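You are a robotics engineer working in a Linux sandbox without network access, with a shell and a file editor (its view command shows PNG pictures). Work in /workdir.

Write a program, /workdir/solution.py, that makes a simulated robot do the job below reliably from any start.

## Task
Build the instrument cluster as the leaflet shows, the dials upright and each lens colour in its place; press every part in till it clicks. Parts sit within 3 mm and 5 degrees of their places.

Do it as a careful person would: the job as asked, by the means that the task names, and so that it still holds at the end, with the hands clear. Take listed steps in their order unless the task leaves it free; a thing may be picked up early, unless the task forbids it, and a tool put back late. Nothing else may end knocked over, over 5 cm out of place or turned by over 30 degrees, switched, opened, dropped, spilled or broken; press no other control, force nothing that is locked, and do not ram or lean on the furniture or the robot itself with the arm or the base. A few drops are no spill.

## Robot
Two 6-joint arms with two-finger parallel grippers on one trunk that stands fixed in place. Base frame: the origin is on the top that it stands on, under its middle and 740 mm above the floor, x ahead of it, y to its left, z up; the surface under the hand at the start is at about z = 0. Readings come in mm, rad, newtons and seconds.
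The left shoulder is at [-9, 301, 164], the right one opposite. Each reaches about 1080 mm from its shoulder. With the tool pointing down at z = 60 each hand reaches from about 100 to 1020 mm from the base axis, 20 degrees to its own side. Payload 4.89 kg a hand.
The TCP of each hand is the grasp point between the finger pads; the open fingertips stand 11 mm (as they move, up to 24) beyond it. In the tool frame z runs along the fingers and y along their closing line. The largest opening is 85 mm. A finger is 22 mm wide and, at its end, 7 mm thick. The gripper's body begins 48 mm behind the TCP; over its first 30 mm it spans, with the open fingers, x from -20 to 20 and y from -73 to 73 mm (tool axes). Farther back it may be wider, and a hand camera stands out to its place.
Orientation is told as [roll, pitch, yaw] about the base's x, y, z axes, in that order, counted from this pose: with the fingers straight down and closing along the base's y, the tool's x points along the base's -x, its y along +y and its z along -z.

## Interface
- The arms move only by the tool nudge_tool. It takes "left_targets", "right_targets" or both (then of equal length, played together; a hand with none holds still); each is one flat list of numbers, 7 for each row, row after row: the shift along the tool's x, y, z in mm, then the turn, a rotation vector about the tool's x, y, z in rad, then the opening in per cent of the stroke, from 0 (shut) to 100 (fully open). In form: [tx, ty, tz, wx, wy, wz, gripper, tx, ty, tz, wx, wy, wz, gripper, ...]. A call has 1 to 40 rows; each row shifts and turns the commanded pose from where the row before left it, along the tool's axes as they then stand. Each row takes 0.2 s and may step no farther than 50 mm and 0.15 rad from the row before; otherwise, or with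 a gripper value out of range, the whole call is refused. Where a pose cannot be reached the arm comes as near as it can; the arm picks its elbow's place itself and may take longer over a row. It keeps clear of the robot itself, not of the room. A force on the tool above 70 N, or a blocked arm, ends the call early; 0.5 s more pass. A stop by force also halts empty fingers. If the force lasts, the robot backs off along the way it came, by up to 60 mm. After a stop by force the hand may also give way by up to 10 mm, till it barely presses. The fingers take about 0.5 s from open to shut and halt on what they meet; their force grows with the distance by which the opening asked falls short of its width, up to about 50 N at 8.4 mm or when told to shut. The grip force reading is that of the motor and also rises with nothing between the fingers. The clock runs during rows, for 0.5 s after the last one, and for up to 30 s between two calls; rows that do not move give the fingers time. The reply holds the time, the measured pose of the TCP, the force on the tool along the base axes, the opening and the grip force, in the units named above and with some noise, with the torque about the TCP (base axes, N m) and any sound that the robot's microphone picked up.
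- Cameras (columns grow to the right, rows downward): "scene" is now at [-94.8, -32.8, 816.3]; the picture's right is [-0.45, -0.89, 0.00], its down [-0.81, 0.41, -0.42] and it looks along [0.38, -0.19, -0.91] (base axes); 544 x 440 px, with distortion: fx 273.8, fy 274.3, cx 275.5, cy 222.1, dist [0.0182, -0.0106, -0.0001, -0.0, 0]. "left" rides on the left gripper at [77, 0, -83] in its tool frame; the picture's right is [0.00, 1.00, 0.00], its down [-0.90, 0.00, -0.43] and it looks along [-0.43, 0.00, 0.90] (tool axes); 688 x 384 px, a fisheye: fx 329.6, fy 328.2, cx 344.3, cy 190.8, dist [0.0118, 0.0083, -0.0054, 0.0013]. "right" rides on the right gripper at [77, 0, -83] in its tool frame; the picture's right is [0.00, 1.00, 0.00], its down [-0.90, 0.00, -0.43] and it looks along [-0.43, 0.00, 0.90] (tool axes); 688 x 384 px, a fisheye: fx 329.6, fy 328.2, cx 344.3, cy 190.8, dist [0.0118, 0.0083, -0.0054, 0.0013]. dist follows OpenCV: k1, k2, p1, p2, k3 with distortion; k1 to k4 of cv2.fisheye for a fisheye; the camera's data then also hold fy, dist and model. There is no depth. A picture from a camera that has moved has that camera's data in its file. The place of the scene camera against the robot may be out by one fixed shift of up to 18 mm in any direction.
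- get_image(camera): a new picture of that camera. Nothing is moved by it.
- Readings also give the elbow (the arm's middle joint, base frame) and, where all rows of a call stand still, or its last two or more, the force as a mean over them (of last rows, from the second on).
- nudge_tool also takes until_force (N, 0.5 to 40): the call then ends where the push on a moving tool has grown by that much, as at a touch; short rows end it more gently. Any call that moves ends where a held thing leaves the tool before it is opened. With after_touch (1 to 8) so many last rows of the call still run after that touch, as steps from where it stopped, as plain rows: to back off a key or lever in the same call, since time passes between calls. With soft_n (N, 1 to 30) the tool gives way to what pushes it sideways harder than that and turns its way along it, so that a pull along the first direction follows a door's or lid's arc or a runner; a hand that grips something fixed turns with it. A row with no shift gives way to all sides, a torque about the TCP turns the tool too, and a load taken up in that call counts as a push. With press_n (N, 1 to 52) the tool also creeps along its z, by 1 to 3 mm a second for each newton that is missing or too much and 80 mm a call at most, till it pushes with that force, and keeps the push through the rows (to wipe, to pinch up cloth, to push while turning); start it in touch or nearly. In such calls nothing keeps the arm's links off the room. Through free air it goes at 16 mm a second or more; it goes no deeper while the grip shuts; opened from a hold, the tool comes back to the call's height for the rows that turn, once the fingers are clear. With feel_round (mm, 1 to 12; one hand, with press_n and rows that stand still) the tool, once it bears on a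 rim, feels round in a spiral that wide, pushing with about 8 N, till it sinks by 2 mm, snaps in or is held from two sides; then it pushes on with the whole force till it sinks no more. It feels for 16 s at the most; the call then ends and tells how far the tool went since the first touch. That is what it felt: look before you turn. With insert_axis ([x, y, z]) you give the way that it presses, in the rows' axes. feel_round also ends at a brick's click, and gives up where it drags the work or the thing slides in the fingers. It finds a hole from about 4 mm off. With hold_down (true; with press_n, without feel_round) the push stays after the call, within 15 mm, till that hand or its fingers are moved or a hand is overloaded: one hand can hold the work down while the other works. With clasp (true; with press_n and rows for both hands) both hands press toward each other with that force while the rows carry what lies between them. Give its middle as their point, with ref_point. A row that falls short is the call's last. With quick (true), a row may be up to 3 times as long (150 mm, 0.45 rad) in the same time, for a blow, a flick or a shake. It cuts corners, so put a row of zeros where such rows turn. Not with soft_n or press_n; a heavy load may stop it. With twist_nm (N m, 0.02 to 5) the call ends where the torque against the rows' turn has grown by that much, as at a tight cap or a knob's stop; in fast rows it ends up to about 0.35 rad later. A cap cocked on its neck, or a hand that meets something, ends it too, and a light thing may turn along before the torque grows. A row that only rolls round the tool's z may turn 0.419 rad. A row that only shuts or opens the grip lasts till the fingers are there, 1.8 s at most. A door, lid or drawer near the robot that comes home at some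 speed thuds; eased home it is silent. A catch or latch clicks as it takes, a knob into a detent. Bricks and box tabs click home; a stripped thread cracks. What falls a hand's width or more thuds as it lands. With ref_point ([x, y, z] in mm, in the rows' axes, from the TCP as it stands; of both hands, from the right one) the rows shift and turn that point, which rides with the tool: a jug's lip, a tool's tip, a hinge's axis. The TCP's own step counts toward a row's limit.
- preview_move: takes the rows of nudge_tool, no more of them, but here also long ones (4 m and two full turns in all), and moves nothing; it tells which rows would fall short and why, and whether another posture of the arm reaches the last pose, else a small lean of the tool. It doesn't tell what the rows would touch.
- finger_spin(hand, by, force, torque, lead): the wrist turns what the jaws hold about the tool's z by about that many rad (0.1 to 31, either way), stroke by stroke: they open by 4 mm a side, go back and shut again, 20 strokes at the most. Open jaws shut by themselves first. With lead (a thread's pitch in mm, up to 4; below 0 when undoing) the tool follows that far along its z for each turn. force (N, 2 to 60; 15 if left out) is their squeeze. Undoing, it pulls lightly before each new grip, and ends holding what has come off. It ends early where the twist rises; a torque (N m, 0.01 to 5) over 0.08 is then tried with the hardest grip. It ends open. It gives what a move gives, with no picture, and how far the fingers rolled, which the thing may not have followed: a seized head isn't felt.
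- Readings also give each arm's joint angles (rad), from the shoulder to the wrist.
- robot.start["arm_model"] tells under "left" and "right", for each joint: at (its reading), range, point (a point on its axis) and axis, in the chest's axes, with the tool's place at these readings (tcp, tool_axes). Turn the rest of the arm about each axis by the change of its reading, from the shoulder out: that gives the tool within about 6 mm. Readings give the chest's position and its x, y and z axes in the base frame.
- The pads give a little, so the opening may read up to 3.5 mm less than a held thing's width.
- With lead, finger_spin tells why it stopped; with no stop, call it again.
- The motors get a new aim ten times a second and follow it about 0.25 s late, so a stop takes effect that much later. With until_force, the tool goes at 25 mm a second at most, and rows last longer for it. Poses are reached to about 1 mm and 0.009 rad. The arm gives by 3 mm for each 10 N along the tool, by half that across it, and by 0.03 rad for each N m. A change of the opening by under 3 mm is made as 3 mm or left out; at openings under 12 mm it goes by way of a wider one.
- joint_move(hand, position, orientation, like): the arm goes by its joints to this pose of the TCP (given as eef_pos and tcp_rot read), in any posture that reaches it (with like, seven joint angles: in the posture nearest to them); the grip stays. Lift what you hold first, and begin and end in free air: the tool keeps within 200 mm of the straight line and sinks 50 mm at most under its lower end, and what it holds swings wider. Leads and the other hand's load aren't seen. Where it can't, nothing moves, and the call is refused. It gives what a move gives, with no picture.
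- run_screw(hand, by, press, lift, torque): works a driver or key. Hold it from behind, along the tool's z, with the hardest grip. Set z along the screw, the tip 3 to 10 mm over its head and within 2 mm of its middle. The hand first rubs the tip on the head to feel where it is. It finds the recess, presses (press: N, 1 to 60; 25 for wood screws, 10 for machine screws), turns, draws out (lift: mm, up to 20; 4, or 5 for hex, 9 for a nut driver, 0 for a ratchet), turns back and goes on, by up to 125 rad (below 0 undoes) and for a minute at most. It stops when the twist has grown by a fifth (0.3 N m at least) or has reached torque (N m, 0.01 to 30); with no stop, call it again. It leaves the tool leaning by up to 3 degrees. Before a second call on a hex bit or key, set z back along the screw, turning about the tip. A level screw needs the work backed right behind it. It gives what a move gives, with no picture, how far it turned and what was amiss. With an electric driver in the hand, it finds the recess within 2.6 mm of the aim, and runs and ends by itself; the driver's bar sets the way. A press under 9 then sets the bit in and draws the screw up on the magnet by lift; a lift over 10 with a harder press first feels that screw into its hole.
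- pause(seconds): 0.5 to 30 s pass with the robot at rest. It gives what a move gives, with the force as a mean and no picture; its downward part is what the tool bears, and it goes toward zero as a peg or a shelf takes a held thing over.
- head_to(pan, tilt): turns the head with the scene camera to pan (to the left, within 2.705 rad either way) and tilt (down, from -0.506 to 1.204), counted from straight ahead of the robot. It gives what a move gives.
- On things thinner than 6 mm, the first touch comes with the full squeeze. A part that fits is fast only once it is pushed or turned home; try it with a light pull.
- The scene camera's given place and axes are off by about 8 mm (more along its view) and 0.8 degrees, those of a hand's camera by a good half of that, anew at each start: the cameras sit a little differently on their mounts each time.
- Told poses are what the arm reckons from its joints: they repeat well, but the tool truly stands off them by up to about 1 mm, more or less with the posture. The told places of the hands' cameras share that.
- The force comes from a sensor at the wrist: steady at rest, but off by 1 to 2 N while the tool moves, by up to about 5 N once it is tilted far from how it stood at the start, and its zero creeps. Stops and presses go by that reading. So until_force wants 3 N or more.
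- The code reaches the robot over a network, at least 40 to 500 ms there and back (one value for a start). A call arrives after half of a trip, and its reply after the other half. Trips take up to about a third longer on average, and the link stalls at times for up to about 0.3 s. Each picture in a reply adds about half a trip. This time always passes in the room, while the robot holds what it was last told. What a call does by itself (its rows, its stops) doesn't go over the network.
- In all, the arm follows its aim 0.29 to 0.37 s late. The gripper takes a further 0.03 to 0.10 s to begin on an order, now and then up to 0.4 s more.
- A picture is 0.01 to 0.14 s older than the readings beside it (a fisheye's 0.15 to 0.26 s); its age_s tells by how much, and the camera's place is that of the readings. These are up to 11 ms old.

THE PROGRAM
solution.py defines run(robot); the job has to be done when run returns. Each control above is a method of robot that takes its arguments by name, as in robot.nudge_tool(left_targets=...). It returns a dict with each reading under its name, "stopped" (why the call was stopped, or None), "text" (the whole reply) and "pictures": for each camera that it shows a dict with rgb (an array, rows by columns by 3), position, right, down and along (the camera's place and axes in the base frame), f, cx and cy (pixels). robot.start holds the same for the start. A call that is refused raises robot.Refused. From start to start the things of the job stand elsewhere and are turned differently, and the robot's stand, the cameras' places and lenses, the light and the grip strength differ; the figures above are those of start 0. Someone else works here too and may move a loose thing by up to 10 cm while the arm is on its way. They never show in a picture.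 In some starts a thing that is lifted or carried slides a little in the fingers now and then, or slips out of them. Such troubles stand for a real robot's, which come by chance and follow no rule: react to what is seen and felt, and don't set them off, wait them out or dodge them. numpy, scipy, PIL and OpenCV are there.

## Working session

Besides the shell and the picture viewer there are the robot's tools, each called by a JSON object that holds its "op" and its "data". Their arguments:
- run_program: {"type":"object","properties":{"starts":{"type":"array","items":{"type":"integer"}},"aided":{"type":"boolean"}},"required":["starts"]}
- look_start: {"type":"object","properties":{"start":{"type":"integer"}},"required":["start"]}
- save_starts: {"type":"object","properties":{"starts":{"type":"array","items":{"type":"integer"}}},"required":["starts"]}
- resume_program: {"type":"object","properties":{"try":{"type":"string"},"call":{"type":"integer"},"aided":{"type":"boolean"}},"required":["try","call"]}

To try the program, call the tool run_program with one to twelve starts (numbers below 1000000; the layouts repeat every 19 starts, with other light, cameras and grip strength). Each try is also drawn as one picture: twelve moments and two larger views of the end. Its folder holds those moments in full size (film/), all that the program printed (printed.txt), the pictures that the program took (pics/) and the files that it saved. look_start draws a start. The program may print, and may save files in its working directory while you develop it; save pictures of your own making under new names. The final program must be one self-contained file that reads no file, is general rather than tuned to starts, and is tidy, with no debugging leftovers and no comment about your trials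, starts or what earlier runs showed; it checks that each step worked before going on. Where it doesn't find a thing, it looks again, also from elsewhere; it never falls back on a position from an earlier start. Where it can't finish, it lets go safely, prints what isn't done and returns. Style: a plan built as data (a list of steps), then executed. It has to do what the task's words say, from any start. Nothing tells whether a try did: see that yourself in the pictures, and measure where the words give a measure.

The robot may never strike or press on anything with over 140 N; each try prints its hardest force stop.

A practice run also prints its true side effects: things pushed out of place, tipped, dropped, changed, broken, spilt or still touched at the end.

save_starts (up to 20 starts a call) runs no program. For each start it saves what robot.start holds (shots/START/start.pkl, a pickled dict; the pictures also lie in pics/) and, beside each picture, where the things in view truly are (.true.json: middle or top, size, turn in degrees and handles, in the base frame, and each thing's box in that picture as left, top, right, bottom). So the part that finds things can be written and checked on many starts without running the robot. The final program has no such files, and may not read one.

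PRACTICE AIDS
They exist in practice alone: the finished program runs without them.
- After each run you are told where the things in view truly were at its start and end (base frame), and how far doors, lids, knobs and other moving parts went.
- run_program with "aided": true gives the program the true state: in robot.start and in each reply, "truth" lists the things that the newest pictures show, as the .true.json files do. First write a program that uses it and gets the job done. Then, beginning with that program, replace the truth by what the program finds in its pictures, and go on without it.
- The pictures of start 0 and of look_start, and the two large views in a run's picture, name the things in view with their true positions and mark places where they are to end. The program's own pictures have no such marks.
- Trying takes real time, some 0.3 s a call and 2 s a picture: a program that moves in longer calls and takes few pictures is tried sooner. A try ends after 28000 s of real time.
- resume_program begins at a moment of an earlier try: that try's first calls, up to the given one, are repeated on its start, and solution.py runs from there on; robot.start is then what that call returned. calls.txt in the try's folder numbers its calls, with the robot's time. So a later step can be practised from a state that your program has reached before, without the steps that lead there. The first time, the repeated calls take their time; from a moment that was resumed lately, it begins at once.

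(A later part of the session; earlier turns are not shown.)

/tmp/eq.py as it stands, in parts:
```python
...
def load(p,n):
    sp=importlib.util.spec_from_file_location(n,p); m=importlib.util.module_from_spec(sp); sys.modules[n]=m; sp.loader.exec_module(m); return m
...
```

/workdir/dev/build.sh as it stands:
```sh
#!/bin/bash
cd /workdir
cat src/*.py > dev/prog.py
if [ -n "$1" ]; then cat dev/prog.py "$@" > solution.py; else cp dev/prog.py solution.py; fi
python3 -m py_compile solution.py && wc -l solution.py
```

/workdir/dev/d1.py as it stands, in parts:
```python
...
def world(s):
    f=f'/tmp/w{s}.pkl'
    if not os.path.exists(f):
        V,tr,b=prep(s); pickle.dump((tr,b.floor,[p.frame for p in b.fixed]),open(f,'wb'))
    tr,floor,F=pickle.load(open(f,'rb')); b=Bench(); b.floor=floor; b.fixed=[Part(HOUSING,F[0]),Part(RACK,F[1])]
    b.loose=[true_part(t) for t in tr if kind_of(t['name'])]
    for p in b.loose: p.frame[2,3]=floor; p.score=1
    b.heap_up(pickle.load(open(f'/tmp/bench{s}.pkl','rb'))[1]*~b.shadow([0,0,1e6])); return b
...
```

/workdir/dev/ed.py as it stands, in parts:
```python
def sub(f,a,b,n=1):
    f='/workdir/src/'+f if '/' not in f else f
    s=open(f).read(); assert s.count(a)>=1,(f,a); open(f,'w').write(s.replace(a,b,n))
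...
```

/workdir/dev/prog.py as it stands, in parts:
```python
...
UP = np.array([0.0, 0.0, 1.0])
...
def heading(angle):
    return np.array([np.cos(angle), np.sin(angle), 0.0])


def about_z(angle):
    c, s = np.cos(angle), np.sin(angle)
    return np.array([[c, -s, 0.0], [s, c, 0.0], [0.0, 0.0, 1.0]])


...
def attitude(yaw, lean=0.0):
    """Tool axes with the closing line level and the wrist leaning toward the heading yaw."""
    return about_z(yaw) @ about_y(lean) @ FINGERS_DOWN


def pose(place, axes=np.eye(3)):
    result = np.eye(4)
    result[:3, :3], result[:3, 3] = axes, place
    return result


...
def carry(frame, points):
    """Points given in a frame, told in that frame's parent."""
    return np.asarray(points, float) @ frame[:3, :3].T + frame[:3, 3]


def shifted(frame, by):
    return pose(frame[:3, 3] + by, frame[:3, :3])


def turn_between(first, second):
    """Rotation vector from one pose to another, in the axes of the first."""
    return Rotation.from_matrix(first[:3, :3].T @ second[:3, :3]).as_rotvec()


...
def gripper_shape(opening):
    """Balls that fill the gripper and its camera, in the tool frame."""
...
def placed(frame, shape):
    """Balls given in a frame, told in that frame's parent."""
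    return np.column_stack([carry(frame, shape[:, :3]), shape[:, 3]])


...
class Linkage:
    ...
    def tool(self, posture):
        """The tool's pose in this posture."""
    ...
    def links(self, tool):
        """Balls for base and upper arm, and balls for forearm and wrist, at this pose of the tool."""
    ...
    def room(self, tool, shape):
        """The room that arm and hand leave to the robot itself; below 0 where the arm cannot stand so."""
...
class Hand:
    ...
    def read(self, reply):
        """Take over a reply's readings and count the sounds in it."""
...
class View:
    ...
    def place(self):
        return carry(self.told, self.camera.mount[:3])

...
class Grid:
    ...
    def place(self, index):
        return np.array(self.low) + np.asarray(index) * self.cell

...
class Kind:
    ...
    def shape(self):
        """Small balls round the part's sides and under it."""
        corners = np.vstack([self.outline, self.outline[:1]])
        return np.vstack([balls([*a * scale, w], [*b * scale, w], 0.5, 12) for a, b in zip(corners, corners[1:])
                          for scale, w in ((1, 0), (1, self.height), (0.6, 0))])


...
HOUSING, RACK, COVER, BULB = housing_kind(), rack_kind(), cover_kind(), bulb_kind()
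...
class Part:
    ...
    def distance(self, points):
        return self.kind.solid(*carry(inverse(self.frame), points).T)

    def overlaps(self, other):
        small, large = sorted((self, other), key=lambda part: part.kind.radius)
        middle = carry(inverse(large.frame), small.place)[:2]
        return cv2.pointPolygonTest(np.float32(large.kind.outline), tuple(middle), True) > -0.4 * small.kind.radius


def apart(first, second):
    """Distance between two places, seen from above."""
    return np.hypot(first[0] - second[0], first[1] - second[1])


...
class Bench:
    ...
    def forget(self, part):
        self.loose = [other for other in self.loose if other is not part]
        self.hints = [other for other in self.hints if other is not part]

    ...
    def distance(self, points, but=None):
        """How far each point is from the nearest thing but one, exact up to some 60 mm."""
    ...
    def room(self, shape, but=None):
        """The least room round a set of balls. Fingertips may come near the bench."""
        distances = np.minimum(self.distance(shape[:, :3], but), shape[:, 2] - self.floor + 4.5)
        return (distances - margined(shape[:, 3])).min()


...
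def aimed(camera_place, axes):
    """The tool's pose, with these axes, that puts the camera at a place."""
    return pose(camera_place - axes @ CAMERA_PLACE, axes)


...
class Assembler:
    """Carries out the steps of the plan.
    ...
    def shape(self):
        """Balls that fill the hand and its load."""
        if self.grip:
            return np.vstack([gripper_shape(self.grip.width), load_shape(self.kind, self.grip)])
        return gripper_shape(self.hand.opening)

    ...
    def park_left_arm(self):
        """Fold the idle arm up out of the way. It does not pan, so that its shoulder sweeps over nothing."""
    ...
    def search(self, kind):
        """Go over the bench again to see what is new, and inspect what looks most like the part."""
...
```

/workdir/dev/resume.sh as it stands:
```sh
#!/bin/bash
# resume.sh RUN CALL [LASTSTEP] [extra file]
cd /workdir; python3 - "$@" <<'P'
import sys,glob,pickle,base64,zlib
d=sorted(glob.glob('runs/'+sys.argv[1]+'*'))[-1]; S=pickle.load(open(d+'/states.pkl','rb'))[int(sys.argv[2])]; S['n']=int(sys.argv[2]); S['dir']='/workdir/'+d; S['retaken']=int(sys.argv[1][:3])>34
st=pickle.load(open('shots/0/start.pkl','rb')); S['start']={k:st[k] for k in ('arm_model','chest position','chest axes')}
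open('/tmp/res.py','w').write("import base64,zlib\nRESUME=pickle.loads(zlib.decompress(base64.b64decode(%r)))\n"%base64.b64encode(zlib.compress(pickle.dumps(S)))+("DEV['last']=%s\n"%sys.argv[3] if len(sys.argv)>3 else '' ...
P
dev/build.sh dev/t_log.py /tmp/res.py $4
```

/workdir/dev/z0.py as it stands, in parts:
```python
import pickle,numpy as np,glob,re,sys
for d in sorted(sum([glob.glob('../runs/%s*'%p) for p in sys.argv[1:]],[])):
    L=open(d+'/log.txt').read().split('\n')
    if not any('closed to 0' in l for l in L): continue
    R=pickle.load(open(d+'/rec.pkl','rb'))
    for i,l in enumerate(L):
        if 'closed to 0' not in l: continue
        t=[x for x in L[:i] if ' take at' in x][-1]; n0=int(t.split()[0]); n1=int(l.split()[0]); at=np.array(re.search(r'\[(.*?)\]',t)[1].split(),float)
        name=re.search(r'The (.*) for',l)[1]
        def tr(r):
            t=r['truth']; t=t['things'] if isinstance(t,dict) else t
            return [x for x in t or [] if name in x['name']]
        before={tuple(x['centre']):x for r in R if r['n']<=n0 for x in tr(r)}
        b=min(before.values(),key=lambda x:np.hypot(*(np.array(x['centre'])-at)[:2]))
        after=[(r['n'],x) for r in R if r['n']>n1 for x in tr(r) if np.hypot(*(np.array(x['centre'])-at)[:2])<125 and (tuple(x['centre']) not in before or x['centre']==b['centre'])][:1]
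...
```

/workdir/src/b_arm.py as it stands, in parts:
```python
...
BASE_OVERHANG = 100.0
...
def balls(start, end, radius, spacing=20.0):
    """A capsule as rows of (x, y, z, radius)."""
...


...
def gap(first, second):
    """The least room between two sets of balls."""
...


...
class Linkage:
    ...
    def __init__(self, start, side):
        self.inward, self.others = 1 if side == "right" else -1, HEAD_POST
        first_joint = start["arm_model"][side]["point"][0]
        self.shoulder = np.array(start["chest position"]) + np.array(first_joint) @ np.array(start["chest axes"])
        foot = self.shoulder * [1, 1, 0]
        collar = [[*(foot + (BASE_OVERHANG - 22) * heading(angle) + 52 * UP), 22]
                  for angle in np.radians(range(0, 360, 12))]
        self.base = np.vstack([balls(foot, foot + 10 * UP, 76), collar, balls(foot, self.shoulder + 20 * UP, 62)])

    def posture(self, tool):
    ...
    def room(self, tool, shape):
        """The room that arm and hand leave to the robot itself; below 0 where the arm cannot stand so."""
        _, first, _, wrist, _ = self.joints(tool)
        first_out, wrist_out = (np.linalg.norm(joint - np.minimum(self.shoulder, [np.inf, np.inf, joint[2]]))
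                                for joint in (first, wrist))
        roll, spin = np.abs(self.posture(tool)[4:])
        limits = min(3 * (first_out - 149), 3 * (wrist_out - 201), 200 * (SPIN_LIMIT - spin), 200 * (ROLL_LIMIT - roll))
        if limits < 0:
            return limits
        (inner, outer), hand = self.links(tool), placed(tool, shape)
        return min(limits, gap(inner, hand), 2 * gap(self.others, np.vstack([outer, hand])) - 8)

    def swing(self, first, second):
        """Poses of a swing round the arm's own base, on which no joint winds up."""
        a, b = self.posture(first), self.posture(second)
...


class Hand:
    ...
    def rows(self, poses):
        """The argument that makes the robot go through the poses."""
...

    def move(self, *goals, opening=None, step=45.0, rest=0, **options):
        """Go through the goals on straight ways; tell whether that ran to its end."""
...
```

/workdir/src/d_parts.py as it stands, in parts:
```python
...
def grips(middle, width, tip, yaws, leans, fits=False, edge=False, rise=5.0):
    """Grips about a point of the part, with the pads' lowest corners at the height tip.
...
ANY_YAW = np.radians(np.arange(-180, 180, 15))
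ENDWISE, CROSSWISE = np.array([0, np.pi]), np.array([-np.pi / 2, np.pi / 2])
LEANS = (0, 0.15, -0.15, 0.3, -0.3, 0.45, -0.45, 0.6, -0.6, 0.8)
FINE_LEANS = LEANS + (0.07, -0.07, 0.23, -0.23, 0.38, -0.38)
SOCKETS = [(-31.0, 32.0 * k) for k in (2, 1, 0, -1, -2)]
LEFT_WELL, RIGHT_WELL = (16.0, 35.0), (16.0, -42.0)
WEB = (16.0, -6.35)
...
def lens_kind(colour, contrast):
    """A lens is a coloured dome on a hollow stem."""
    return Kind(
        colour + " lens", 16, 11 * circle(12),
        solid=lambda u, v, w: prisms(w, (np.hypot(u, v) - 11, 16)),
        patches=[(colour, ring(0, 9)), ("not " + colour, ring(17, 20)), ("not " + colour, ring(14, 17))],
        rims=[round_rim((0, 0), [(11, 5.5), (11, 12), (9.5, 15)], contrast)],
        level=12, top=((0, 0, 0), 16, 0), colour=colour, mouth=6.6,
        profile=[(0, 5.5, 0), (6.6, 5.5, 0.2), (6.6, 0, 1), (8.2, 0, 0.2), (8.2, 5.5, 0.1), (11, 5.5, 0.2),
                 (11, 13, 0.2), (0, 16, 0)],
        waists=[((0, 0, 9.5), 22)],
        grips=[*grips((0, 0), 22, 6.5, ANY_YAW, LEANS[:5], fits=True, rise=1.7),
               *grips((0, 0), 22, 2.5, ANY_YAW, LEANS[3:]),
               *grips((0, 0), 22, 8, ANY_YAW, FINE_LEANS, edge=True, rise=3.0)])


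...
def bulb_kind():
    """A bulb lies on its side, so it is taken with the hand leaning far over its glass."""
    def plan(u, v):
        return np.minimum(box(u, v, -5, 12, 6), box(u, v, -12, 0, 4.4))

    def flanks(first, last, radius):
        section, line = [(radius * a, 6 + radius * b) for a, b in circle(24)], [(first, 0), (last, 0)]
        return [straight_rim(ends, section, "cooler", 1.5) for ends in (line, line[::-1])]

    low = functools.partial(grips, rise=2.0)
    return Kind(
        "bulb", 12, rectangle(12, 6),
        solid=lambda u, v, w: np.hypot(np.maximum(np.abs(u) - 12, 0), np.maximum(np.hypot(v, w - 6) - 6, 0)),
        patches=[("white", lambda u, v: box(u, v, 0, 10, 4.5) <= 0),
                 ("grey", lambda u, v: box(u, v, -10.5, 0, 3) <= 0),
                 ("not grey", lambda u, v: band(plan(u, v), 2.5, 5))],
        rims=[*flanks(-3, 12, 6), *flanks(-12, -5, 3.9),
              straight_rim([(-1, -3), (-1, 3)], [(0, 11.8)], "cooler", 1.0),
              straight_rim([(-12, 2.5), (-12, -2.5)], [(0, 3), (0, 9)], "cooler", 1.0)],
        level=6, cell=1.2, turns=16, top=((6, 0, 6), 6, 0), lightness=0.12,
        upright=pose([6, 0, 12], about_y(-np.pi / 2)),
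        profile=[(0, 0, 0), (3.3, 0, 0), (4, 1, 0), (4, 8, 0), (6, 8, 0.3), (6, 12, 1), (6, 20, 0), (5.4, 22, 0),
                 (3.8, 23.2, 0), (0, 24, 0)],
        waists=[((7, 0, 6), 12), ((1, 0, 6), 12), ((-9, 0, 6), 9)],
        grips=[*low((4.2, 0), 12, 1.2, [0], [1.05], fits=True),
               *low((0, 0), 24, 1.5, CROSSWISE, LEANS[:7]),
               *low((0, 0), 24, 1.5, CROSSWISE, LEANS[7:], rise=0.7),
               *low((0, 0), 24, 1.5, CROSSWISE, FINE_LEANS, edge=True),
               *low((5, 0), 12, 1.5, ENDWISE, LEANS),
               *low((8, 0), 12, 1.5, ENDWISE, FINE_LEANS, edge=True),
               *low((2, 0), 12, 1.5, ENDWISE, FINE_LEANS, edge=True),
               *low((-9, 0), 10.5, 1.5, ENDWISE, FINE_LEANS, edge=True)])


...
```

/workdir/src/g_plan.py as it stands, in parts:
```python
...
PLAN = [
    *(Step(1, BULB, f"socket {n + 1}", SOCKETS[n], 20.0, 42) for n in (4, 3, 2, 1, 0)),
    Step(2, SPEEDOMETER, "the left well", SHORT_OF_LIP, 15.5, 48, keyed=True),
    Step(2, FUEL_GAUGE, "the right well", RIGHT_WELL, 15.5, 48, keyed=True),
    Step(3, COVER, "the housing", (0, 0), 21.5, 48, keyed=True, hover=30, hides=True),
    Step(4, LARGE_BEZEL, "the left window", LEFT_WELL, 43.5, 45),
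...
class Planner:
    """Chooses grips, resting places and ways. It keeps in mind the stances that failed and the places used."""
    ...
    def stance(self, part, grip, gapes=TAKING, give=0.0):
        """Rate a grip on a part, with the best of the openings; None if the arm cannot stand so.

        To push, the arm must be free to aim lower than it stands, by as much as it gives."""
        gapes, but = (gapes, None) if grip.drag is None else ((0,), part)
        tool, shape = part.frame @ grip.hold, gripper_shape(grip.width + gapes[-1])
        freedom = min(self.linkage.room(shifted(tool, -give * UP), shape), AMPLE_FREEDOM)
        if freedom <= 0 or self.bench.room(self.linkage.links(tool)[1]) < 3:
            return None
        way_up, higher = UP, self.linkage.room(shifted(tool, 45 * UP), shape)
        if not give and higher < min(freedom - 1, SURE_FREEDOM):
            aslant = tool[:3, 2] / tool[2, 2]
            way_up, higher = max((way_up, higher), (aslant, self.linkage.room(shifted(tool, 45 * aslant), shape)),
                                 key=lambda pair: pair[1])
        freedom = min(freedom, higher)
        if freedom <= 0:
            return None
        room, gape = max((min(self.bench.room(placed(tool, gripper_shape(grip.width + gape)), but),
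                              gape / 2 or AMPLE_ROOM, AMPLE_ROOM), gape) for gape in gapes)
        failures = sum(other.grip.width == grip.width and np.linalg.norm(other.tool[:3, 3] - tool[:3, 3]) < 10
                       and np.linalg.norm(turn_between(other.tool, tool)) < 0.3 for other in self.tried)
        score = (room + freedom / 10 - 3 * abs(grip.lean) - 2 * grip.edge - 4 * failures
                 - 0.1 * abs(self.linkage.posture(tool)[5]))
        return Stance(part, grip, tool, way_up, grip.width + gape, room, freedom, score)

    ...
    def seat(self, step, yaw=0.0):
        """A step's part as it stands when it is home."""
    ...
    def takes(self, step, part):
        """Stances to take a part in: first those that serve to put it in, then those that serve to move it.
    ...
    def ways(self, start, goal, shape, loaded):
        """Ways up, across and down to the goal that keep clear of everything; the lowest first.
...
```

```bash
cd /workdir/dev; cat d1.py; cat data.py | head -60; python3 z0.py 027 030 033 045 047 051 054 | cut -c1-170
```

```text
"""dry run of the planner on true layouts"""
from data import *
import time
from multiprocessing import Pool
cv2.setNumThreads(1)
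def world(s):
    f=f'/tmp/w{s}.pkl'
    if not os.path.exists(f):
        V,tr,b=prep(s); pickle.dump((tr,b.floor,[p.frame for p in b.fixed]),open(f,'wb'))
    tr,floor,F=pickle.load(open(f,'rb')); b=Bench(); b.floor=floor; b.fixed=[Part(HOUSING,F[0]),Part(RACK,F[1])]
    b.loose=[true_part(t) for t in tr if kind_of(t['name'])]
    for p in b.loose: p.frame[2,3]=floor; p.score=1
    b.heap_up(pickle.load(open(f'/tmp/bench{s}.pkl','rb'))[1]*~b.shadow([0,0,1e6])); return b
def one(s):
    b=world(s); pl=Planner(LK,b); at=aimed(np.r_[300,-250,330.],attitude(0,.25)); out=[]; t0=time.time()
    H=[]
    def go(goal,shape,loaded=False):
        a=at
        if loaded:
            outward=(placed(a,shape)[:,:3]-LK.shoulder)*[1,1,0]; d=np.linalg.norm(outward,axis=1); lack=106-d.min()
            if lack>0: a=shifted(a,2*UP+lack*outward[d.argmin()]/d.min())
        w=next(pl.ways(a,goal,shape,loaded),None)
        if w and loaded: H.extend((placed(t,shape)[:,2]-shape[:,3]).min() for t in w[1:-2])
        return w is not None
    for st in PLAN:
        parts=[p for p in b.loose if p.kind is st.kind]; part=parts[0]; tag=st.kind.name[:3]
        for k in range(4):
            for t in itertools.islice(pl.takes(st,part),25):
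                lp=t.lookout
                if b.room(placed(lp,gripper_shape(70.)))>=3 and go(lp,gripper_shape(70.)): break
            else: tag+='!NOTAKE%s'%part.place[:2].round().astype(int).tolist(); b.forget(part); break
            if t.grip.drag is not None: part.frame=shifted(part.frame,t.grip.drag); tag+='D%d'%np.linalg.norm(t.grip.drag); continue
            b.forget(part); at=t.tool; sh=np.vstack([gripper_shape(t.grip.width),load_shape(st.kind,t.grip)])
            tag+=('F' if not t.grip.fits else '')+('(r%.1f)'%t.room if t.room<2 else '')
            for u in itertools.islice(pl.seats(st,t.grip) if t.grip.fits else pl.rests(st.kind,t.grip,at[:3,3]),12):
                if go(shifted(u.tool,13*UP),sh,True): break
            else: tag+='!NOPUT'; break
            at=shifted(u.tool,25*UP)
            if t.grip.fits: b.fixed.append(u.part); tag+='(s%.1f)'%u.room if u.room<1.5 else ''; break
            part=u.part; b.loose.append(part)
        out.append(tag)
    print(s,int(time.time()-t0),' '.join(out),np.percentile(H,[25,50,75,95]).round(),flush=True)
if __name__=='__main__': Pool(2).map(one,list(map(int,sys.argv[1:])),1)
import glob,pickle,json,os,sys
from prog import *
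from tools import save,grid as tile
START=pickle.load(open('/workdir/shots/0/start.pkl','rb')); LK=Linkage(START,"right")
def survey_runs(): return {int(f.split('start')[1].split('/')[0]):f for f in sorted(glob.glob('/workdir/runs/01[345]_*/survey.pkl'))}
def mkview(T,p,mount,w=85):
    return View(p,T,mount,np.vstack([*LK.links(T),HEAD_POST,placed(T,gripper_shape(w))]))
def survey(s):
    o=pickle.load(open(survey_runs()[s],'rb')); m=Camera(); V=[mkview(T,p,m) for T,p,_ in o]; tr={}
    for _,_,t in o:
        t=t['things'] if isinstance(t,dict) else t
        for x in t: tr[(x['name'],tuple(x['centre']))]=x
    return V,list(tr.values())
def u8(a): return np.clip(a,0,255).astype(np.uint8)
def up(a): return np.ascontiguousarray(a[::-1,::-1])
def close(s,run='016'):
    o=pickle.load(open(f'/workdir/runs/{run}_start{s}/close.pkl','rb')); m=Camera(); tr={}
    for _,_,t,_ in o:
        t=t['things'] if isinstance(t,dict) else t
        for x in t: tr[(x['name'],tuple(x['centre']))]=x
    return [(mkview(T,p,m),tag,T) for T,p,_,tag in o],list(tr.values())
KINDS={k.name:k for k in (BULB,SPEEDOMETER,FUEL_GAUGE,LARGE_BEZEL,SMALL_BEZEL,ORANGE_LENS,GREEN_LENS,BLUE_LENS,RED_LENS,COVER)}
def kind_of(n): return KINDS.get(n.replace('warning ','').replace('cluster ',''))
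def true_part(t):
    k=kind_of(t['name']); cen=np.array(t['centre'],float); a=np.radians(t['yaw']+90)
    if k.needle: cen-=2*heading(a)
    if k is COVER: cen-=heading(a)
    if k is BULB: a-=np.pi/2
    return Part(k,pose([cen[0],cen[1],t['foot_top_z'][0]],about_z(a)))
def vis(v,mode='cool'):
    c=v.channels
    if mode=='cool': return u8(np.dstack([128+c[...,1]*200]*3))
    l=c[...,0]+4.75; d=c[...,1]-0.42; g=c[...,2]+0.05; r=np.stack([-d/2-g/3,2*g/3,d/2-g/3],-1); e=np.exp(r); return u8(e/e.mean(-1,keepdims=True)*np.exp(l)[...,None]-6)
def overlay(v,p,size=300,span=4,mode='cool',mag=1.25):
    pts=np.vstack([r.outline(carry(inverse(p.frame),v.place)) for r in p.kind.rims]); px=v.project(carry(p.frame,pts))
    c=(px.max(0)+px.min(0))/2; h=(px.max(0)-px.min(0)).max()/2*mag
    g=np.stack(np.meshgrid(np.linspace(-h,h,size),np.linspace(-h,h,size)),-1)+c
    im=cv2.remap(vis(v,mode),g.astype('f4'),None,cv2.INTER_CUBIC); f=lambda q:tuple(int(x) for x in ((q-c+h)/(2*h)*(size-1)).round())
    for q in px: cv2.circle(im,f(q),1,(255,0,0),-1)
    for q in trace(v,p,span)[1]: cv2.circle(im,f(q),1,(0,255,0),-1)
    return up(im)
def calibrated(s):
    V,tr=close(s); H=candidates(V[3][0],HOUSING,np.array([330,-250.]),60)[0]
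    refine(H,[v for v,tag,_ in V if tag=='survey'],(6,4)); sh=refine(H,[v for v,tag,_ in V if tag in('survey','housing')],(14,9,5,3,2,2),True)
    return V,tr,H,sh
def prep_file(s):
    return sorted(glob.glob(f'/workdir/runs/*_start{s}/prep.pkl'))[-1]
def prep(s):
    """views (calibrated), truth, housing"""
    o=pickle.load(open(prep_file(s),'rb')); m=Camera(); V=[mkview(x[0],x[1],m,round(x[3])) for x in o]; tr={}
    for x in o:
        t=x[2]; t=t['things'] if isinstance(t,dict) else t
        for y in t or []: tr[(y['name'],tuple(y['centre']))]=y
    a=Assembler.__new__(Assembler); a.bench=Bench(); f=f'/tmp/cal{s}.pkl'
    if os.path.exists(f): m.mount,F,RF=pickle.load(open(f,'rb'))
    else:
        H=find_fixture(HOUSING,V[:9],np.mean(SURVEY,0),240,0); refine(H,V[:9],(8,5)); refine(H,V,(14,9,5,3,2,2),True); F=H.frame; a.bench.floor=F[2,3]
        R=find_fixture(RACK,V[:9],H.place-[110,0,0],80,F[2,3]); refine(R,V[:9]); RF=R.frame; pickle.dump((m.mount,F,RF),open(f,'wb'))
    a.bench.floor=F[2,3]; a.bench.fixed=[Part(HOUSING,F),Part(RACK,RF)]
    return V,list(tr.values()),a.bench
027_start68 bulb az-202 lean0.00 w24 fit0 edge0 room5.0 free30 | [136.0, 7.0, 6.0] -112.0 -> [(5, [214.0, 2.0, 6.0], 149.0)]
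027_start69 fuel gauge az62 lean0.60 w45 fit0 edge0 room5.0 free9 sc | [67.0, -290.0, 13.0] -77.0 -> [(11, [124.0, -267.0, 13.0], -79.0)]
030_start73 orange lens az-135 lean-0.30 w22 fit1 edge0 room5.0 free1 | [133.0, -290.0, 8.0] -104.0 -> [(11, [135.0, -298.0, 8.0], -100.0)]
033_start90 bulb az49 lean0.00 w12 fit0 edge0 room5.0 free40 s | [254.0, 85.0, 6.0] -130.0 -> [(5, [221.0, 19.0, 6.0], -40.0)]
033_start96 orange lens az75 lean0.30 w22 fit1 edge0 room5.0 free10 s | [124.0, -281.0, 8.0] -69.0 -> [(11, [124.0, -284.0, 8.0], -68.0)]
045_start87 bulb az-198 lean-0.15 w24 fit0 edge0 room5.0 free4 | [136.0, 7.0, 6.0] -112.0 -> [(5, [124.0, -47.0, 6.0], -22.0)]
045_start91 green lens az-135 lean-0.30 w22 fit1 edge0 room5.0 free8 | [140.0, -295.0, 8.0] -8.0 -> [(5, [139.0, -297.0, 8.0], -5.0)]
045_start92 bulb az6 lean0.00 w24 fit0 edge0 room5.0 free40 sc | [271.0, -127.0, 6.0] 96.0 -> [(5, [302.0, -37.0, 6.0], -42.0)]
045_start92 orange lens az-135 lean-0.30 w22 fit1 edge0 room5.0 free1 | [133.0, -290.0, 8.0] -104.0 -> [(5, [134.0, -293.0, 8.0], -102.0)]
047_start101 speedometer az42 lean0.00 w55 fit1 edge0 room5.0 free40 s | [128.0, -113.0, 13.0] 83.0 -> [(5, [196.0, -57.0, 13.0], 93.0)]
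047_start104 bulb az-98 lean-0.45 w12 fit0 edge0 room5.0 free38 | [76.0, -274.0, 6.0] 81.0 -> [(5, [145.0, -291.0, 6.0], 1.0)]
051_start109 large bezel az-225 lean-0.15 w58 fit1 edge0 room5.0 free4 | [140.0, -19.0, 7.0] -166.0 -> [(6, [127.0, -37.0, 7.0], -154.0)]
051_start112 orange lens az15 lean0.00 w22 fit1 edge0 room5.0 free40 s | [463.0, -173.0, 8.0] 47.0 -> [(6, [490.0, -97.0, 8.0], 45.0)]
051_start113 blue lens az90 lean0.30 w22 fit1 edge0 room5.0 free39 s | [112.0, -250.0, 8.0] 88.0 -> [(6, [125.0, -174.0, 8.0], 87.0)]
051_start115 bulb az21 lean0.80 w24 fit0 edge0 room4.0 free14 s | [131.0, -326.0, 6.0] -70.0 -> [(6, [117.0, -354.0, 6.0], -127.0)]
054_start119 green lens az-44 lean0.00 w22 fit1 edge0 room5.0 free40  | [379.0, -434.0, 8.0] -113.0 -> [(6, [328.0, -441.0, 8.0], -114.0)]
054_start122 small bezel az30 lean0.00 w48 fit1 edge0 room5.0 free40 s | [414.0, -86.0, 7.0] 152.0 -> [(6, [439.0, -35.0, 7.0], 152.0)]
054_start125 bulb az70 lean0.00 w24 fit0 edge0 room5.0 free40 s | [194.0, -18.0, 6.0] 161.0 -> [(6, [188.0, 82.0, 6.0], 85.0)]
```

```bash
cd /workdir; for r in 027_start68 033_start90 045_start87 045_start92 047_start104 054_start125 056_start128; do echo == $r; grep -E "take at|closed to 0" runs/$r/log.txt | grep -m1 -B1 -A9 "closed to 0" | grep -v "fit1" | cut -c1-100; done
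```

```text
== 027_start68
  79   126   take at [135.8   5.8   0.7] az-202 lean0.00 w24 fit0 edge0 room5.0 free30 score 0.87
  91   144   SAY The bulb for socket 5: the fingers closed to 0 mm instead of 24.
  96   151   take at [193.3 -18.4   0.7] az72 lean0.00 w24 fit0 edge0 room3.5 free30 score 0.81
 132   232   take at [213.5   1.7   0.7] az59 lean0.00 w12 fit0 edge0 room5.0 free30 score 0.79
 173   324   take at [ 485.7 -329.6    0.7] az18 lean0.00 w12 fit0 edge0 room5.0 free30 score 0.97
 216   409   take at [ 471.4 -221.     0.7] az29 lean0.00 w24 fit0 edge0 room5.0 free30 score 0.95
== 033_start90
  78   109   take at [253  84   1] az49 lean0.00 w12 fit0 edge0 room5.0 free40 score 1.00
  85   119   SAY The bulb for socket 5: the fingers closed to 0 mm instead of 12.
  95   139   take at [ 404 -329    1] az-48 lean0.00 w12 fit0 edge0 room5.0 free40 score 0.92
 114   168   take at [ 414 -272    1] az18 lean0.00 w12 fit0 edge0 room5.0 free40 score 0.99
 163   277   take at [  20 -296    1] az-83 lean-0.45 w24 fit0 edge0 room5.0 free13 score 0.96
 199   350   take at [220  19   1] az48 lean0.00 w12 fit0 edge0 room5.0 free40 score 1.00
 234   421   take at [ 338 -290    1] DRAG[ -1. -20.   0.] az0 lean-0.15 w0 fit0 edge0 room5.0 free4
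== 045_start87
 204   382   take at [136   6   1] az-198 lean-0.15 w24 fit0 edge0 room5.0 free40 score 0.72
 210   392   SAY The bulb for socket 1: the fingers closed to 0 mm instead of 24.
 219   409   take at [124 -48   1] az67 lean0.80 w10 fit0 edge1 room5.0 free20 score 1.00
 298   583   take at [ 282 -453    1] az-8 lean0.00 w44 fit0 edge0 room5.0 free40 score 0.84
== 045_start92
  96   158   take at [ 271 -127    1] az6 lean0.00 w24 fit0 edge0 room5.0 free40 score 0.97
 102   168   SAY The bulb for socket 4: the fingers closed to 0 mm instead of 24.
 111   182   take at [ 411 -350    1] az38 lean0.00 w12 fit0 edge0 room5.0 free40 score 0.76
 153   257   take at [ 457 -346    1] az-18 lean0.00 w12 fit0 edge0 room5.0 free40 score 0.77
 182   317   take at [ 516 -505    1] az-28 lean0.00 w12 fit0 edge0 room5.0 free40 score 0.77
== 047_start104
 114   200   take at [  76 -273    1] az-98 lean-0.45 w12 fit0 edge0 room5.0 free38 score 0.91
 120   209   SAY The bulb for socket 4: the fingers closed to 0 mm instead of 12.
 125   219   take at [ 185 -194    1] az47 lean0.00 w12 fit0 edge0 room3.8 free40 score 0.81
 156   280   take at [ 189 -338    1] az-142 lean-0.45 w12 fit0 edge0 room2.5 free40 score 0.88
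 262   523   take at [ 232 -457    1] az18 lean0.15 w50 fit0 edge0 room5.0 free40 score 0.83
== 054_start125
  78   150   take at [193 -18   1] az70 lean0.00 w24 fit0 edge0 room5.0 free40 score 0.92
  85   164   SAY The bulb for socket 5: the fingers closed to 0 mm instead of 24.
  91   173   take at [136   7   1] az-200 lean-0.15 w24 fit0 edge0 room5.0 free40 score 0.93
 135   267   take at [ 486 -329    1] az17 lean0.00 w12 fit0 edge0 room5.0 free40 score 0.99
 170   348   take at [293  40   1] az73 lean0.00 w12 fit0 edge0 room5.0 free40 score 0.95
 204   417   take at [ 472 -221    1] az31 lean0.00 w24 fit0 edge0 room5.0 free40 score 0.98
== 056_start128
  78   142   take at [ 414 -272    1] az19 lean0.00 w12 fit0 edge0 room5.0 free40 score 1.00
  84   152   SAY The bulb for socket 5: the fingers closed to 0 mm instead of 12.
  94   171   take at [254  84   1] az48 lean0.00 w12 fit0 edge0 room5.0 free40 score 1.00
 115   197   take at [260  20   1] az-269 lean0.00 w12 fit0 edge0 room5.0 free40 score 0.92
 155   286   take at [ 367 -244    1] az25 lean0.00 w24 fit0 edge0 room4.0 free40 score 0.99
 195   367   take at [ 404 -330    1] az-47 lean0.00 w12 fit0 edge0 room5.0 free40 score 0.87
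 233   433   take at [  20 -296    1] az-83 lean-0.45 w24 fit0 edge0 room5.0 free23 score 0.80
```

```bash
cd /workdir/dev; cat > n3.py <<'E'
import pickle
exec(open('prog.py').read())
sh,G=pickle.load(open('near_g.pkl','rb'))
az=np.arange(-0.4,1.9,0.12); zs=np.arange(0,100,6); M=np.full((len(zs),len(az)),999.)
for opening,tip,a,lean,off,ok,bad in G:
    P=placed(ok,gripper_shape(opening)); d=P[:,:2]-sh[:2]; r=np.hypot(*d.T)-P[:,3]; an=np.arctan2(d[:,1],d[:,0])
    i=np.round(P[:,2]/6).astype(int); j=np.round((an+0.4)/0.12).astype(int); k=(i>=0)&(i<len(zs))&(j>=0)&(j<len(az))
    np.minimum.at(M,(i[k],j[k]),r[k])
print('    ',' '.join('%4.1f'%a for a in az))
for z,m in list(zip(zs,M))[::-1]: print('%4d'%z,' '.join('%4.0f'%v if v<140 else '   .' for v in m))
E
python3 n3.py
```

```text
     -0.4 -0.3 -0.2 -0.0  0.1  0.2  0.3  0.4  0.6  0.7  0.8  0.9  1.0  1.2  1.3  1.4  1.5  1.6  1.8  1.9
  96  140    .  134  135  132  126  128  126  112  135  131  126  128  126  112  129  124  119  128  112
  90  137  138  131  131  128  123  130  111  118  132  127  123  132  111  118  126  116  124  125  111
  84  133  135  127  128  125  120  126  110  117  124  120  121  130  110  117  123  113  121  123  110
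  78  129  125  124  124  117  117  109  110  114  110  117  118  109  115  114  114  110  118  105  115
  72  121  122  121  121  115  114  109  109  108  121  115  109  110  109  112  115  107  109  103  103
  66  115  118  114  114  109  108  107  109  103  114  109  108  107  108  107  108  102  101  102  105
  60  111  115  111  110  107  102  105  101  107  110  107  107  105  106  105  109  103  102  101  103
  54  111  109  108  107  104   99  101  100  104  107  104  103  104  105  103  105  101  101  102  105
  48  106  108  108  109  105  102   98   99  100  109  105  104  101  101   99  100   97  100  101  103
  42  105  108  108  107  104   99   98  100  100  106  107  104  102  101  100   98   98  103  109  112
  36  106  108  105  103  101   97   98   95   97  101  103  103  105  100   97   92   95  100  112  133
  30  107  100   98   97   93   90   88   86   88   93   95   99   99   93   85   84   85   94  108  126
  24  104   78   79   78   73   70   72   65   67   73   76   77   79   77   75   76   79   81  111    .
  18  102   79   80   78   74   70   73   67   68   73   77   78   77   74   74   72   74   74   77    .
  12  116   81   82   81   75   73   75   68   74   77   79   80   83   78   78   76   78   79    .    .
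   6    .   83   84   83   76   75   77   70   75   79   81   82   84   80   80   79   78   81    .    .
   0    .   84   85   84   78   77   76   71   77   80   82   83   86   81   81   81   80   83    .    .
```

```bash
cd /workdir; cat src/c_view.py | sed -n 30,126p; sed -n 1,110p src/e_find.py
```

```text
    def bench_colour(self):
        """The bench is the commonest colour round the parts; its tint is pooled over the first pictures."""
        colours, clear = self.flatten(Grid((0, -550), (480, 100), 5.0), 0.0)
        colours = colours[clear]
        if len(self.camera.tints) < 7:
            self.camera.tints.append(np.median(colours[:, 1:], 0))
        tint = np.median(self.camera.tints, 0)
        alike = np.linalg.norm(colours[:, 1:] - tint, axis=1) < 0.12
        return np.r_[np.median(colours[alike, 0] if alike.sum() > 50 else self.channels[..., 0]), tint]

    @property
    def frame(self):
        return self.told @ turned(pose(self.camera.mount[:3]), self.camera.mount[3:])

    @property
    def place(self):
        return carry(self.told, self.camera.mount[:3])

    def project(self, points):
        """The pixels at which points of the room show."""
        local = carry(inverse(self.frame), points)
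        aside = np.hypot(local[..., 0], local[..., 1]) + 1e-9
        angle = np.arctan2(aside, local[..., 2])
        bent = angle * np.polyval(self.lens, angle ** 2)
        return local[..., :2] * (bent / aside)[..., None] * self.focal + self.centre

    def unhidden(self, robot_shape):
        """Mask of the pixels that show neither the robot nor the lens's black corners."""
        rows, columns = self.channels.shape[:2]
        pixels = np.stack(np.meshgrid(np.arange(1.5, columns, 4), np.arange(1.5, rows, 4)), -1)
        plane = (pixels - self.centre) / self.focal
        bent = np.linalg.norm(plane, axis=-1, keepdims=True)
        angle = bent / np.polyval(self.lens, bent ** 2)
        rays = np.concatenate([plane * np.sin(angle) / bent, np.cos(angle)], -1)
        centres = carry(inverse(self.frame), robot_shape[:, :3])
        distance = np.linalg.norm(centres, axis=1)
        seen = distance > robot_shape[:, 3] + 25
        limit = np.sqrt(distance[seen] ** 2 - (robot_shape[seen, 3] + 2.5) ** 2)
        clear = (rays @ centres[seen].T < limit).all(-1) & (angle[..., 0] < 1.0)
        return cv2.resize(clear.astype(np.uint8), (columns, rows), interpolation=cv2.INTER_NEAREST)

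    def covered(self, parts):
        """Mask of the pixels that show known parts."""
        mask = np.zeros_like(self.clear)
        for part in parts:
            for outline, top in part.kind.blocks or [(part.kind.outline, part.kind.height)]:
                corners = np.vstack([np.insert(outline, 2, height, 1) for height in (0, top)])
                edges = carry(part.frame, np.linspace(corners, np.roll(corners, -1, 0), 8).reshape(-1, 3))
                cv2.fillConvexPoly(mask, cv2.convexHull(np.int32(self.project(edges).round())), 1)
        return cv2.dilate(mask, None)

    def altered(self, **changes):
        view = copy.copy(self)
        vars(view).update(changes)
        return view

    def without(self, parts):
        """The same picture with known parts masked out."""
        return self.altered(clear=self.clear & ~self.covered(parts))

    def bared(self, parts):
        """The same picture with bare bench in the place of known parts."""
        return self.altered(channels=self.channels * (1 - cv2.dilate(self.covered(parts), None))[..., None])

    def sample(self, pixels):
        """Colours at the pixels, and whether each shows the room."""
        pixels = pixels.astype(np.float32)
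        return (cv2.remap(self.channels, pixels, None, cv2.INTER_LINEAR, borderMode=cv2.BORDER_REPLICATE),
                cv2.remap(self.clear, pixels, None, cv2.INTER_NEAREST) > 0)

    def flatten(self, grid, height):
        """The picture as seen from straight above, true for what lies at this height."""
        return self.sample(self.project(grid.points(height)))


@dataclass
class Grid:
    """A raster on the bench: rows run along x, columns along y."""
    low: tuple
    high: tuple
    cell: float

    @classmethod
    def around(cls, place, half, cell):
        return cls((place[0] - half, place[1] - half), (place[0] + half, place[1] + half), cell)

    def points(self, height=0.0):
        x, y = np.meshgrid(*(np.arange(a, b + 1e-6, self.cell) for a, b in zip(self.low, self.high)), indexing="ij")
        return np.stack([x, y, np.full_like(x, height, float)], -1)

    def place(self, index):
        return np.array(self.low) + np.asarray(index) * self.cell

    def index(self, places):
        return np.rint((np.asarray(places)[..., :2] - self.low) / self.cell).astype(int)


# ---------------------------------------------------------------------------------------------
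# Finding parts in pictures
# ---------------------------------------------------------------------------------------------

@dataclass(eq=False)
class Part:
    """A thing of some kind, where it is, and how surely it was recognised."""
    kind: Kind
    frame: np.ndarray
    score: float = 0.0

    @property
    def place(self):
        return self.frame[:3, 3]

    @property
    def yaw(self):
        return np.arctan2(self.frame[1, 0], self.frame[0, 0])

    def distance(self, points):
        return self.kind.solid(*carry(inverse(self.frame), points).T)

    def overlaps(self, other):
        small, large = sorted((self, other), key=lambda part: part.kind.radius)
        middle = carry(inverse(large.frame), small.place)[:2]
        return cv2.pointPolygonTest(np.float32(large.kind.outline), tuple(middle), True) > -0.4 * small.kind.radius


def apart(first, second):
    """Distance between two places, seen from above."""
    return np.hypot(first[0] - second[0], first[1] - second[1])


def candidates(view, kind, middle, half, floor=0.0, least=0.3):
    """Where the picture looks like this kind of part, within a square on the bench; best first."""
    margin = kind.radius + 12
    grid = Grid.around(middle, half + margin, kind.cell)
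    channels, clear = view.flatten(grid, floor + kind.level)
    maps = [np.where(clear, shade(name, channels), 0.5).astype(np.float32) for name, _ in kind.patches]
    steps = np.arange(-int(margin / kind.cell), int(margin / kind.cell) + 1) * kind.cell
    x, y = np.meshgrid(steps, steps, indexing="ij")
    best, best_yaw = np.zeros(clear.shape), np.zeros(clear.shape)
    for yaw in np.arange(kind.turns) * 2 * np.pi / kind.turns:
        u, v = x * np.cos(yaw) + y * np.sin(yaw), y * np.cos(yaw) - x * np.sin(yaw)
        score = np.ones(clear.shape)
        for fits, (_, region) in zip(maps, kind.patches):
            kernel = region(u, v).astype(np.float32)
            score *= cv2.filter2D(fits, -1, kernel / kernel.sum())
        best_yaw[score > best] = yaw
        best = np.maximum(best, score)
    found = []
    peaks = np.argwhere((best > least) & (best == ndimage.maximum_filter(best, 5)))
    for peak in sorted(map(tuple, peaks), key=lambda index: -best[index]):
        place = np.r_[grid.place(peak), floor]
        alone = all(apart(place, other.place) > 1.2 * kind.radius for other in found)
        if alone and np.abs(place[:2] - middle[:2]).max() <= half:
            found.append(Part(kind, pose(place, about_z(best_yaw[peak])), best[peak]))
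    return found


def find_fixture(kind, views, middle, half, floor):
    """The likeliest place, within a square, of a thing that is there once; steep views count the most."""
    found = [(part.score - apart(part.place, view.place) / 700, part)
             for view in views for part in candidates(view, kind, middle, half, floor, 0.2)]
    if not found:
        raise Trouble(f"the {kind.name} is not to be seen")
    return max(found, key=lambda pair: pair[0])[1]


def trace(view, part, span):
    """Seek the part's rims within span pixels of where they should show.

    Gives the rim points in the part's frame, the pixels found, the normals in the picture, and
    the number of points that were in view."""
    eye = carry(inverse(part.frame), view.place)
    rims = part.kind.rims
    points = np.vstack([rim.outline(eye) for rim in rims])
    tangents = np.vstack([rim.tangents for rim in rims])
    contrasts = np.concatenate([[rim.contrast] * len(rim.places) for rim in rims])
    pixels = view.project(carry(part.frame, points))
    along = view.project(carry(part.frame, points + 0.1 * tangents)) - pixels
    along /= np.linalg.norm(along, axis=1, keepdims=True)
    normals = along @ [[0, 1], [-1, 0]]
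    offsets = np.arange(-span - 2, span + 2.01, 0.25)
    lines = pixels[:, None] + offsets[:, None] * normals[:, None]
    samples = [view.sample(lines + k * along[:, None]) for k in (-1, 0, 1)]
    channels, profiles = np.mean([sample[0] for sample in samples], 0), np.zeros(lines.shape[:2])
    for name in set(contrasts):
        profiles[contrasts == name] = shade(name, channels[contrasts == name])
    fall = -4 * ndimage.gaussian_filter1d(profiles, 2.5, axis=1, order=1)[:, 8:-8]
    peak = fall.argmax(1)
    in_view = samples[1][1].all(1)
    good = in_view & (peak > 0) & (peak < fall.shape[1] - 1) & (fall.max(1) > 0.025)
    before, top, after = (fall[good, peak[good] + k] for k in (-1, 0, 1))
    offset = offsets[8 + peak[good]] + 0.125 * (before - after) / np.minimum(before - 2 * top + after, -1e-9)
    return points[good], pixels[good] + offset[:, None] * normals[good], normals[good], in_view.sum()


def refine(part, views, spans=(5, 3, 2), calibrate=False):
    """Fit the part's place and turn to its rims; with calibrate also its height and the camera's mount.

    Gives the share of the rim in view that lies where it should."""
    camera, share = views[0].camera, 0.0
    for span in spans:
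        traces = [trace(view, part, span) for view in views]
        if sum(len(points) for points, *_ in traces) < 10:
            return 0.0
        frame, mount = part.frame, camera.mount

        def misses(x):
```

```bash
cd /workdir/dev; python3 - <<'E'
from ed import *
sub('b_arm.py','''        collar = [[*(foot + (BASE_OVERHANG - 22) * heading(angle) + 52 * UP), 22]
                  for angle in np.radians(range(0, 360, 12))]
        self.base = np.vstack([balls(foot, foot + 10 * UP, 76), collar, balls(foot, self.shoulder + 20 * UP, 62)])
''','''        self.base = np.vstack([balls(foot, foot + 10 * UP, 76), balls(foot, self.shoulder + 20 * UP, 62)])
        self.overhang = [[*(foot + (BASE_OVERHANG - 22) * heading(angle) + 52 * UP), 22]
                         for angle in np.radians(range(0, 360, 12))]
''')
sub('b_arm.py','''        return min(limits, gap(inner, hand), 2 * gap(self.others, np.vstack([outer, hand])) - 8)''',
'''        return min(limits, gap(np.vstack([inner, self.overhang]), hand),
                   2 * gap(self.others, np.vstack([outer, hand])) - 8)''')
sub('d_parts.py','''FINE_LEANS = LEANS + (0.07, -0.07, 0.23, -0.23, 0.38, -0.38)
''','''FINE_LEANS = LEANS + (0.07, -0.07, 0.23, -0.23, 0.38, -0.38)
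FAR_LEANS = (0.95, 1.05)  # to reach under the overhang of the arm's base
''')
sub('d_parts.py','''               *grips((0, 0), 22, 2.5, ANY_YAW, LEANS[3:]),
''','''               *grips((0, 0), 22, 2.5, ANY_YAW, LEANS[3:]),
               *grips((0, 0), 22, 2.5, ANY_YAW, FAR_LEANS, rise=-1.0),
''')
sub('d_parts.py','''    low = functools.partial(grips, rise=2.0)
''','''    low = functools.partial(grips, rise=2.0)
    by_pin = low((-9, 0), 10.5, 1.5, ENDWISE, FINE_LEANS, edge=True)
    clear_of_collar = [grip for grip in by_pin if grip.hold[0, 2] < 0.2]
''')
sub('d_parts.py','''               *low((0, 0), 24, 1.5, CROSSWISE, FINE_LEANS, edge=True),
''','''               *low((0, 0), 24, 1.5, CROSSWISE, FAR_LEANS, rise=-2.0),
               *low((0, 0), 24, 1.5, CROSSWISE, FINE_LEANS, edge=True),
''')
sub('d_parts.py','''               *low((2, 0), 12, 1.5, ENDWISE, FINE_LEANS, edge=True),
               *low((-9, 0), 10.5, 1.5, ENDWISE, FINE_LEANS, edge=True)])''','''               *low((2, 0), 12, 1.5, ENDWISE, FINE_LEANS + FAR_LEANS, edge=True),
               *clear_of_collar])''')
sub('g_plan.py','''        score = (room + freedom / 10 - 3 * abs(grip.lean) - 2 * grip.edge - 4 * failures
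''','''        score = (room + min(freedom / 10, freedom / 3 - 3) - 3 * abs(grip.lean) - 2 * grip.edge - 4 * failures
''')
E
cat > t_near2.py <<'E'
import re
def run(robot):
    S=Assembler(robot); S.park_left_arm(); L=S.linkage; A=S.hand
    A.move(*L.swing(A.aim,pose([300,-330,160],attitude(0,0.6))),rest=2)
    for real in (36,75):
        A.move(A.aim,opening=real,rest=4)
        for told in (36,75):
            A.opening=told; res=[]
            for lean,off in ((0.8,0),(0.8,0.6),(1.05,0),(1.05,0.6),(1.05,-0.6)):
                az=0.7; d=heading(az); g=grips((0,0),36,1.5,[az+off],[lean],rise=0.01)[0]
                P=[pose(L.shoulder*[1,1,0]+d*r)@g.hold for r in 130-np.arange(30)*2.0]
                way=L.swing(A.aim,shifted(P[0],40*(d+UP))); keep=np.unique(np.linspace(0,len(way)-1,10).round().astype(int)); way=[way[k] for k in keep]
                t=robot.preview_move(**A.rows(way+P))['text']; m=re.search(r'fall short: rows? (\d+)',t); res.append(m and 130-2*(int(m[1])-2-len(way)))
            print(real,told,res)
E
./build.sh dev/t_near2.py
```

```text
2036 solution.py
```

{"op": "run_program", "data": {"starts": [127], "aided": true}}

```text
start 127: the program ran to its end; ended at 16 s after 24 calls; force stops 0; side effects: none; picture: runs/058_start127/film.png
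truly, at the start (base frame, mm): warning bulb middle [158.0, -248.0, 6.0], turned 8.0 degrees; warning bulb middle [403.0, -330.0, 6.0], turned 174.0 degrees; warning bulb middle [460.0, -362.0, 6.0], turned 39.0 degrees; warning bulb middle [174.0, -388.0, 6.0], turned 174.0 degrees; warning bulb middle [252.0, -516.0, 6.0], turned 109.0 degrees; speedometer middle [338.0, -58.0, 13.0], turned -179.0 degrees; fuel gauge middle [227.0, -69.0, 13.0], turned 25.0 degrees; cluster cover middle [337.0, -470.0, 20.0], turned -87.0 degrees; large bezel middle [433.0, -127.0, 7.0], turned 111.0 degrees; small bezel middle [470.0, 23.0, 7.0], turned 119.0 degrees; orange lens middle [62.0, -251.0, 8.0], turned 86.0 degrees; green lens middle [103.0, -318.0, 8.0], turned 137.0 degrees; blue lens middle [452.0, -299.0, 8.0], turned 103.0 degrees; red lens middle [434.0, -245.0, 8.0], turned 75.0 degrees; orange lens middle [439.0, -413.0, 8.0], turned -31.0 degrees; clutch spring middle [285.0, -741.0, 12.0], turned -90.0 degrees
truly, at the end (base frame, mm): warning bulb middle [158.0, -248.0, 6.0], turned 8.0 degrees; warning bulb middle [403.0, -330.0, 6.0], turned 174.0 degrees; warning bulb middle [460.0, -362.0, 6.0], turned 39.0 degrees; warning bulb middle [174.0, -388.0, 6.0], turned 174.0 degrees; warning bulb middle [252.0, -516.0, 6.0], turned 109.0 degrees; speedometer middle [338.0, -58.0, 13.0], turned -179.0 degrees; fuel gauge middle [227.0, -69.0, 13.0], turned 25.0 degrees; cluster cover middle [337.0, -470.0, 20.0], turned -87.0 degrees; large bezel middle [433.0, -127.0, 7.0], turned 111.0 degrees; small bezel middle [470.0, 23.0, 7.0], turned 119.0 degrees; orange lens middle [62.0, -251.0, 8.0], turned 86.0 degrees; green lens middle [103.0, -318.0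, 8.0], turned 137.0 degrees; blue lens middle [452.0, -299.0, 8.0], turned 103.0 degrees; red lens middle [434.0, -245.0, 8.0], turned 75.0 degrees; orange lens middle [439.0, -413.0, 8.0], turned -31.0 degrees; leaflet middle [612.0, -236.0, 133.0], turned -89.0 degrees
36 36 [100, 114, 92, 106, 92]
36 75 [100, 114, 92, 106, 92]
75 36 [94, 120, 84, 110, 100]
75 75 [94, 120, 84, 110, 100]
```

```bash
cd /workdir/dev; python3 - <<'E'
from ed import *
sub('g_plan.py','''        failures = sum(other.grip.width == grip.width and np.linalg.norm(other.tool[:3, 3] - tool[:3, 3]) < 10
                       and np.linalg.norm(turn_between(other.tool, tool)) < 0.3 for other in self.tried)
''','''        unlikeness = [np.linalg.norm([*(other.tool[:3, 3] - tool[:3, 3]) / 16, *turn_between(other.tool, tool) / 0.6])
                      for other in self.tried if other.grip.width == grip.width]
        failures = sum(max(0, 1 - measure) for measure in unlikeness)
''')
E
./build.sh
cat > mc.py <<'E'
"""planner reach for parts moved by 50..100 mm"""
from d1 import *
def trial(a):
    s,seed=a; rng=np.random.default_rng(seed); b=world(s); pl=Planner(LK,b); at=aimed(np.r_[300,-250,330.],attitude(0,.25))
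    k=rng.integers(len(PLAN)); st=PLAN[k]
    for e in PLAN[:k]:
        ps=[p for p in b.loose if p.kind is e.kind]
        if ps: b.forget(ps[rng.integers(len(ps))])
        b.fixed.append(pl.seat(e))
    ps=[p for p in b.loose if p.kind is st.kind]
    if not ps: return None
    part=ps[0]; b.forget(part); f0=part.frame
    for _ in range(100):
        part.frame=pose(f0[:3,3]+rng.uniform(50,100)*heading(rng.uniform(0,6.3)),about_z(rng.uniform(0,6.3) if st.kind is BULB else part.yaw))
        pts=carry(part.frame,st.kind.shape[:,:3])
        if b.distance(pts).min()>4 and np.hypot(*(pts[:,:2]-LK.shoulder[:2]).T).min()>80 and np.hypot(*pts[:,:2].T).min()>56 and not any(part.overlaps(o) for o in b.loose+b.fixed) and part.place[0]>-60: break
    else: return None
    b.loose.append(part); rb=apart(part.place,LK.shoulder)
    for t in itertools.islice(pl.takes(st,part),40):
        lp=t.lookout
        if b.room(placed(lp,gripper_shape(70.)))>=3 and b.room(LK.links(lp)[1])>=3 and next(pl.ways(at,lp,gripper_shape(70.),False),None):
            if t.freedom<10 or t.room<1: print('WEAK',s,seed,st.kind.name,part.place[:2].round(),'r%d lean%.2f w%d room%.1f free%d'%(rb,t.grip.lean,t.grip.width,t.room,t.freedom),'drag' if t.grip.drag is not None else '',flush=True); return 1
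            return 0
    print('NONE',s,seed,st.kind.name,part.place[:2].round(),'r%d'%rb,flush=True); return 2
if __name__=='__main__':
    R=Pool(4).map(trial,[(38+i%19,i) for i in range(int(sys.argv[1]),int(sys.argv[2]))],4); print([R.count(k) for k in (0,1,2,None)])
E
nproc; time OMP_NUM_THREADS=1 OPENBLAS_NUM_THREADS=1 timeout 560 python3 mc.py 0 600
```

```text
2023 solution.py
2
NONE 46 255 bulb [  55. -325.] r94
WEAK 48 333 bulb [  60. -306.] r113 lean0.60 w12 room5.0 free4 
WEAK 48 352 bulb [ 111. -315.] r116 lean0.80 w24 room5.0 free9 
WEAK 52 394 bulb [  94. -328.] r98 lean0.80 w12 room5.0 free0 
WEAK 45 425 bulb [ 175. -414.] r114 lean0.80 w0 room5.0 free9 drag
[591, 4, 1, 4]
real	3m18.085s
user	6m5.116s
sys	0m21.881s
```

```bash
cd /workdir; dev/resume.sh 056_start127 249 5
```

```text
2134 solution.py
```

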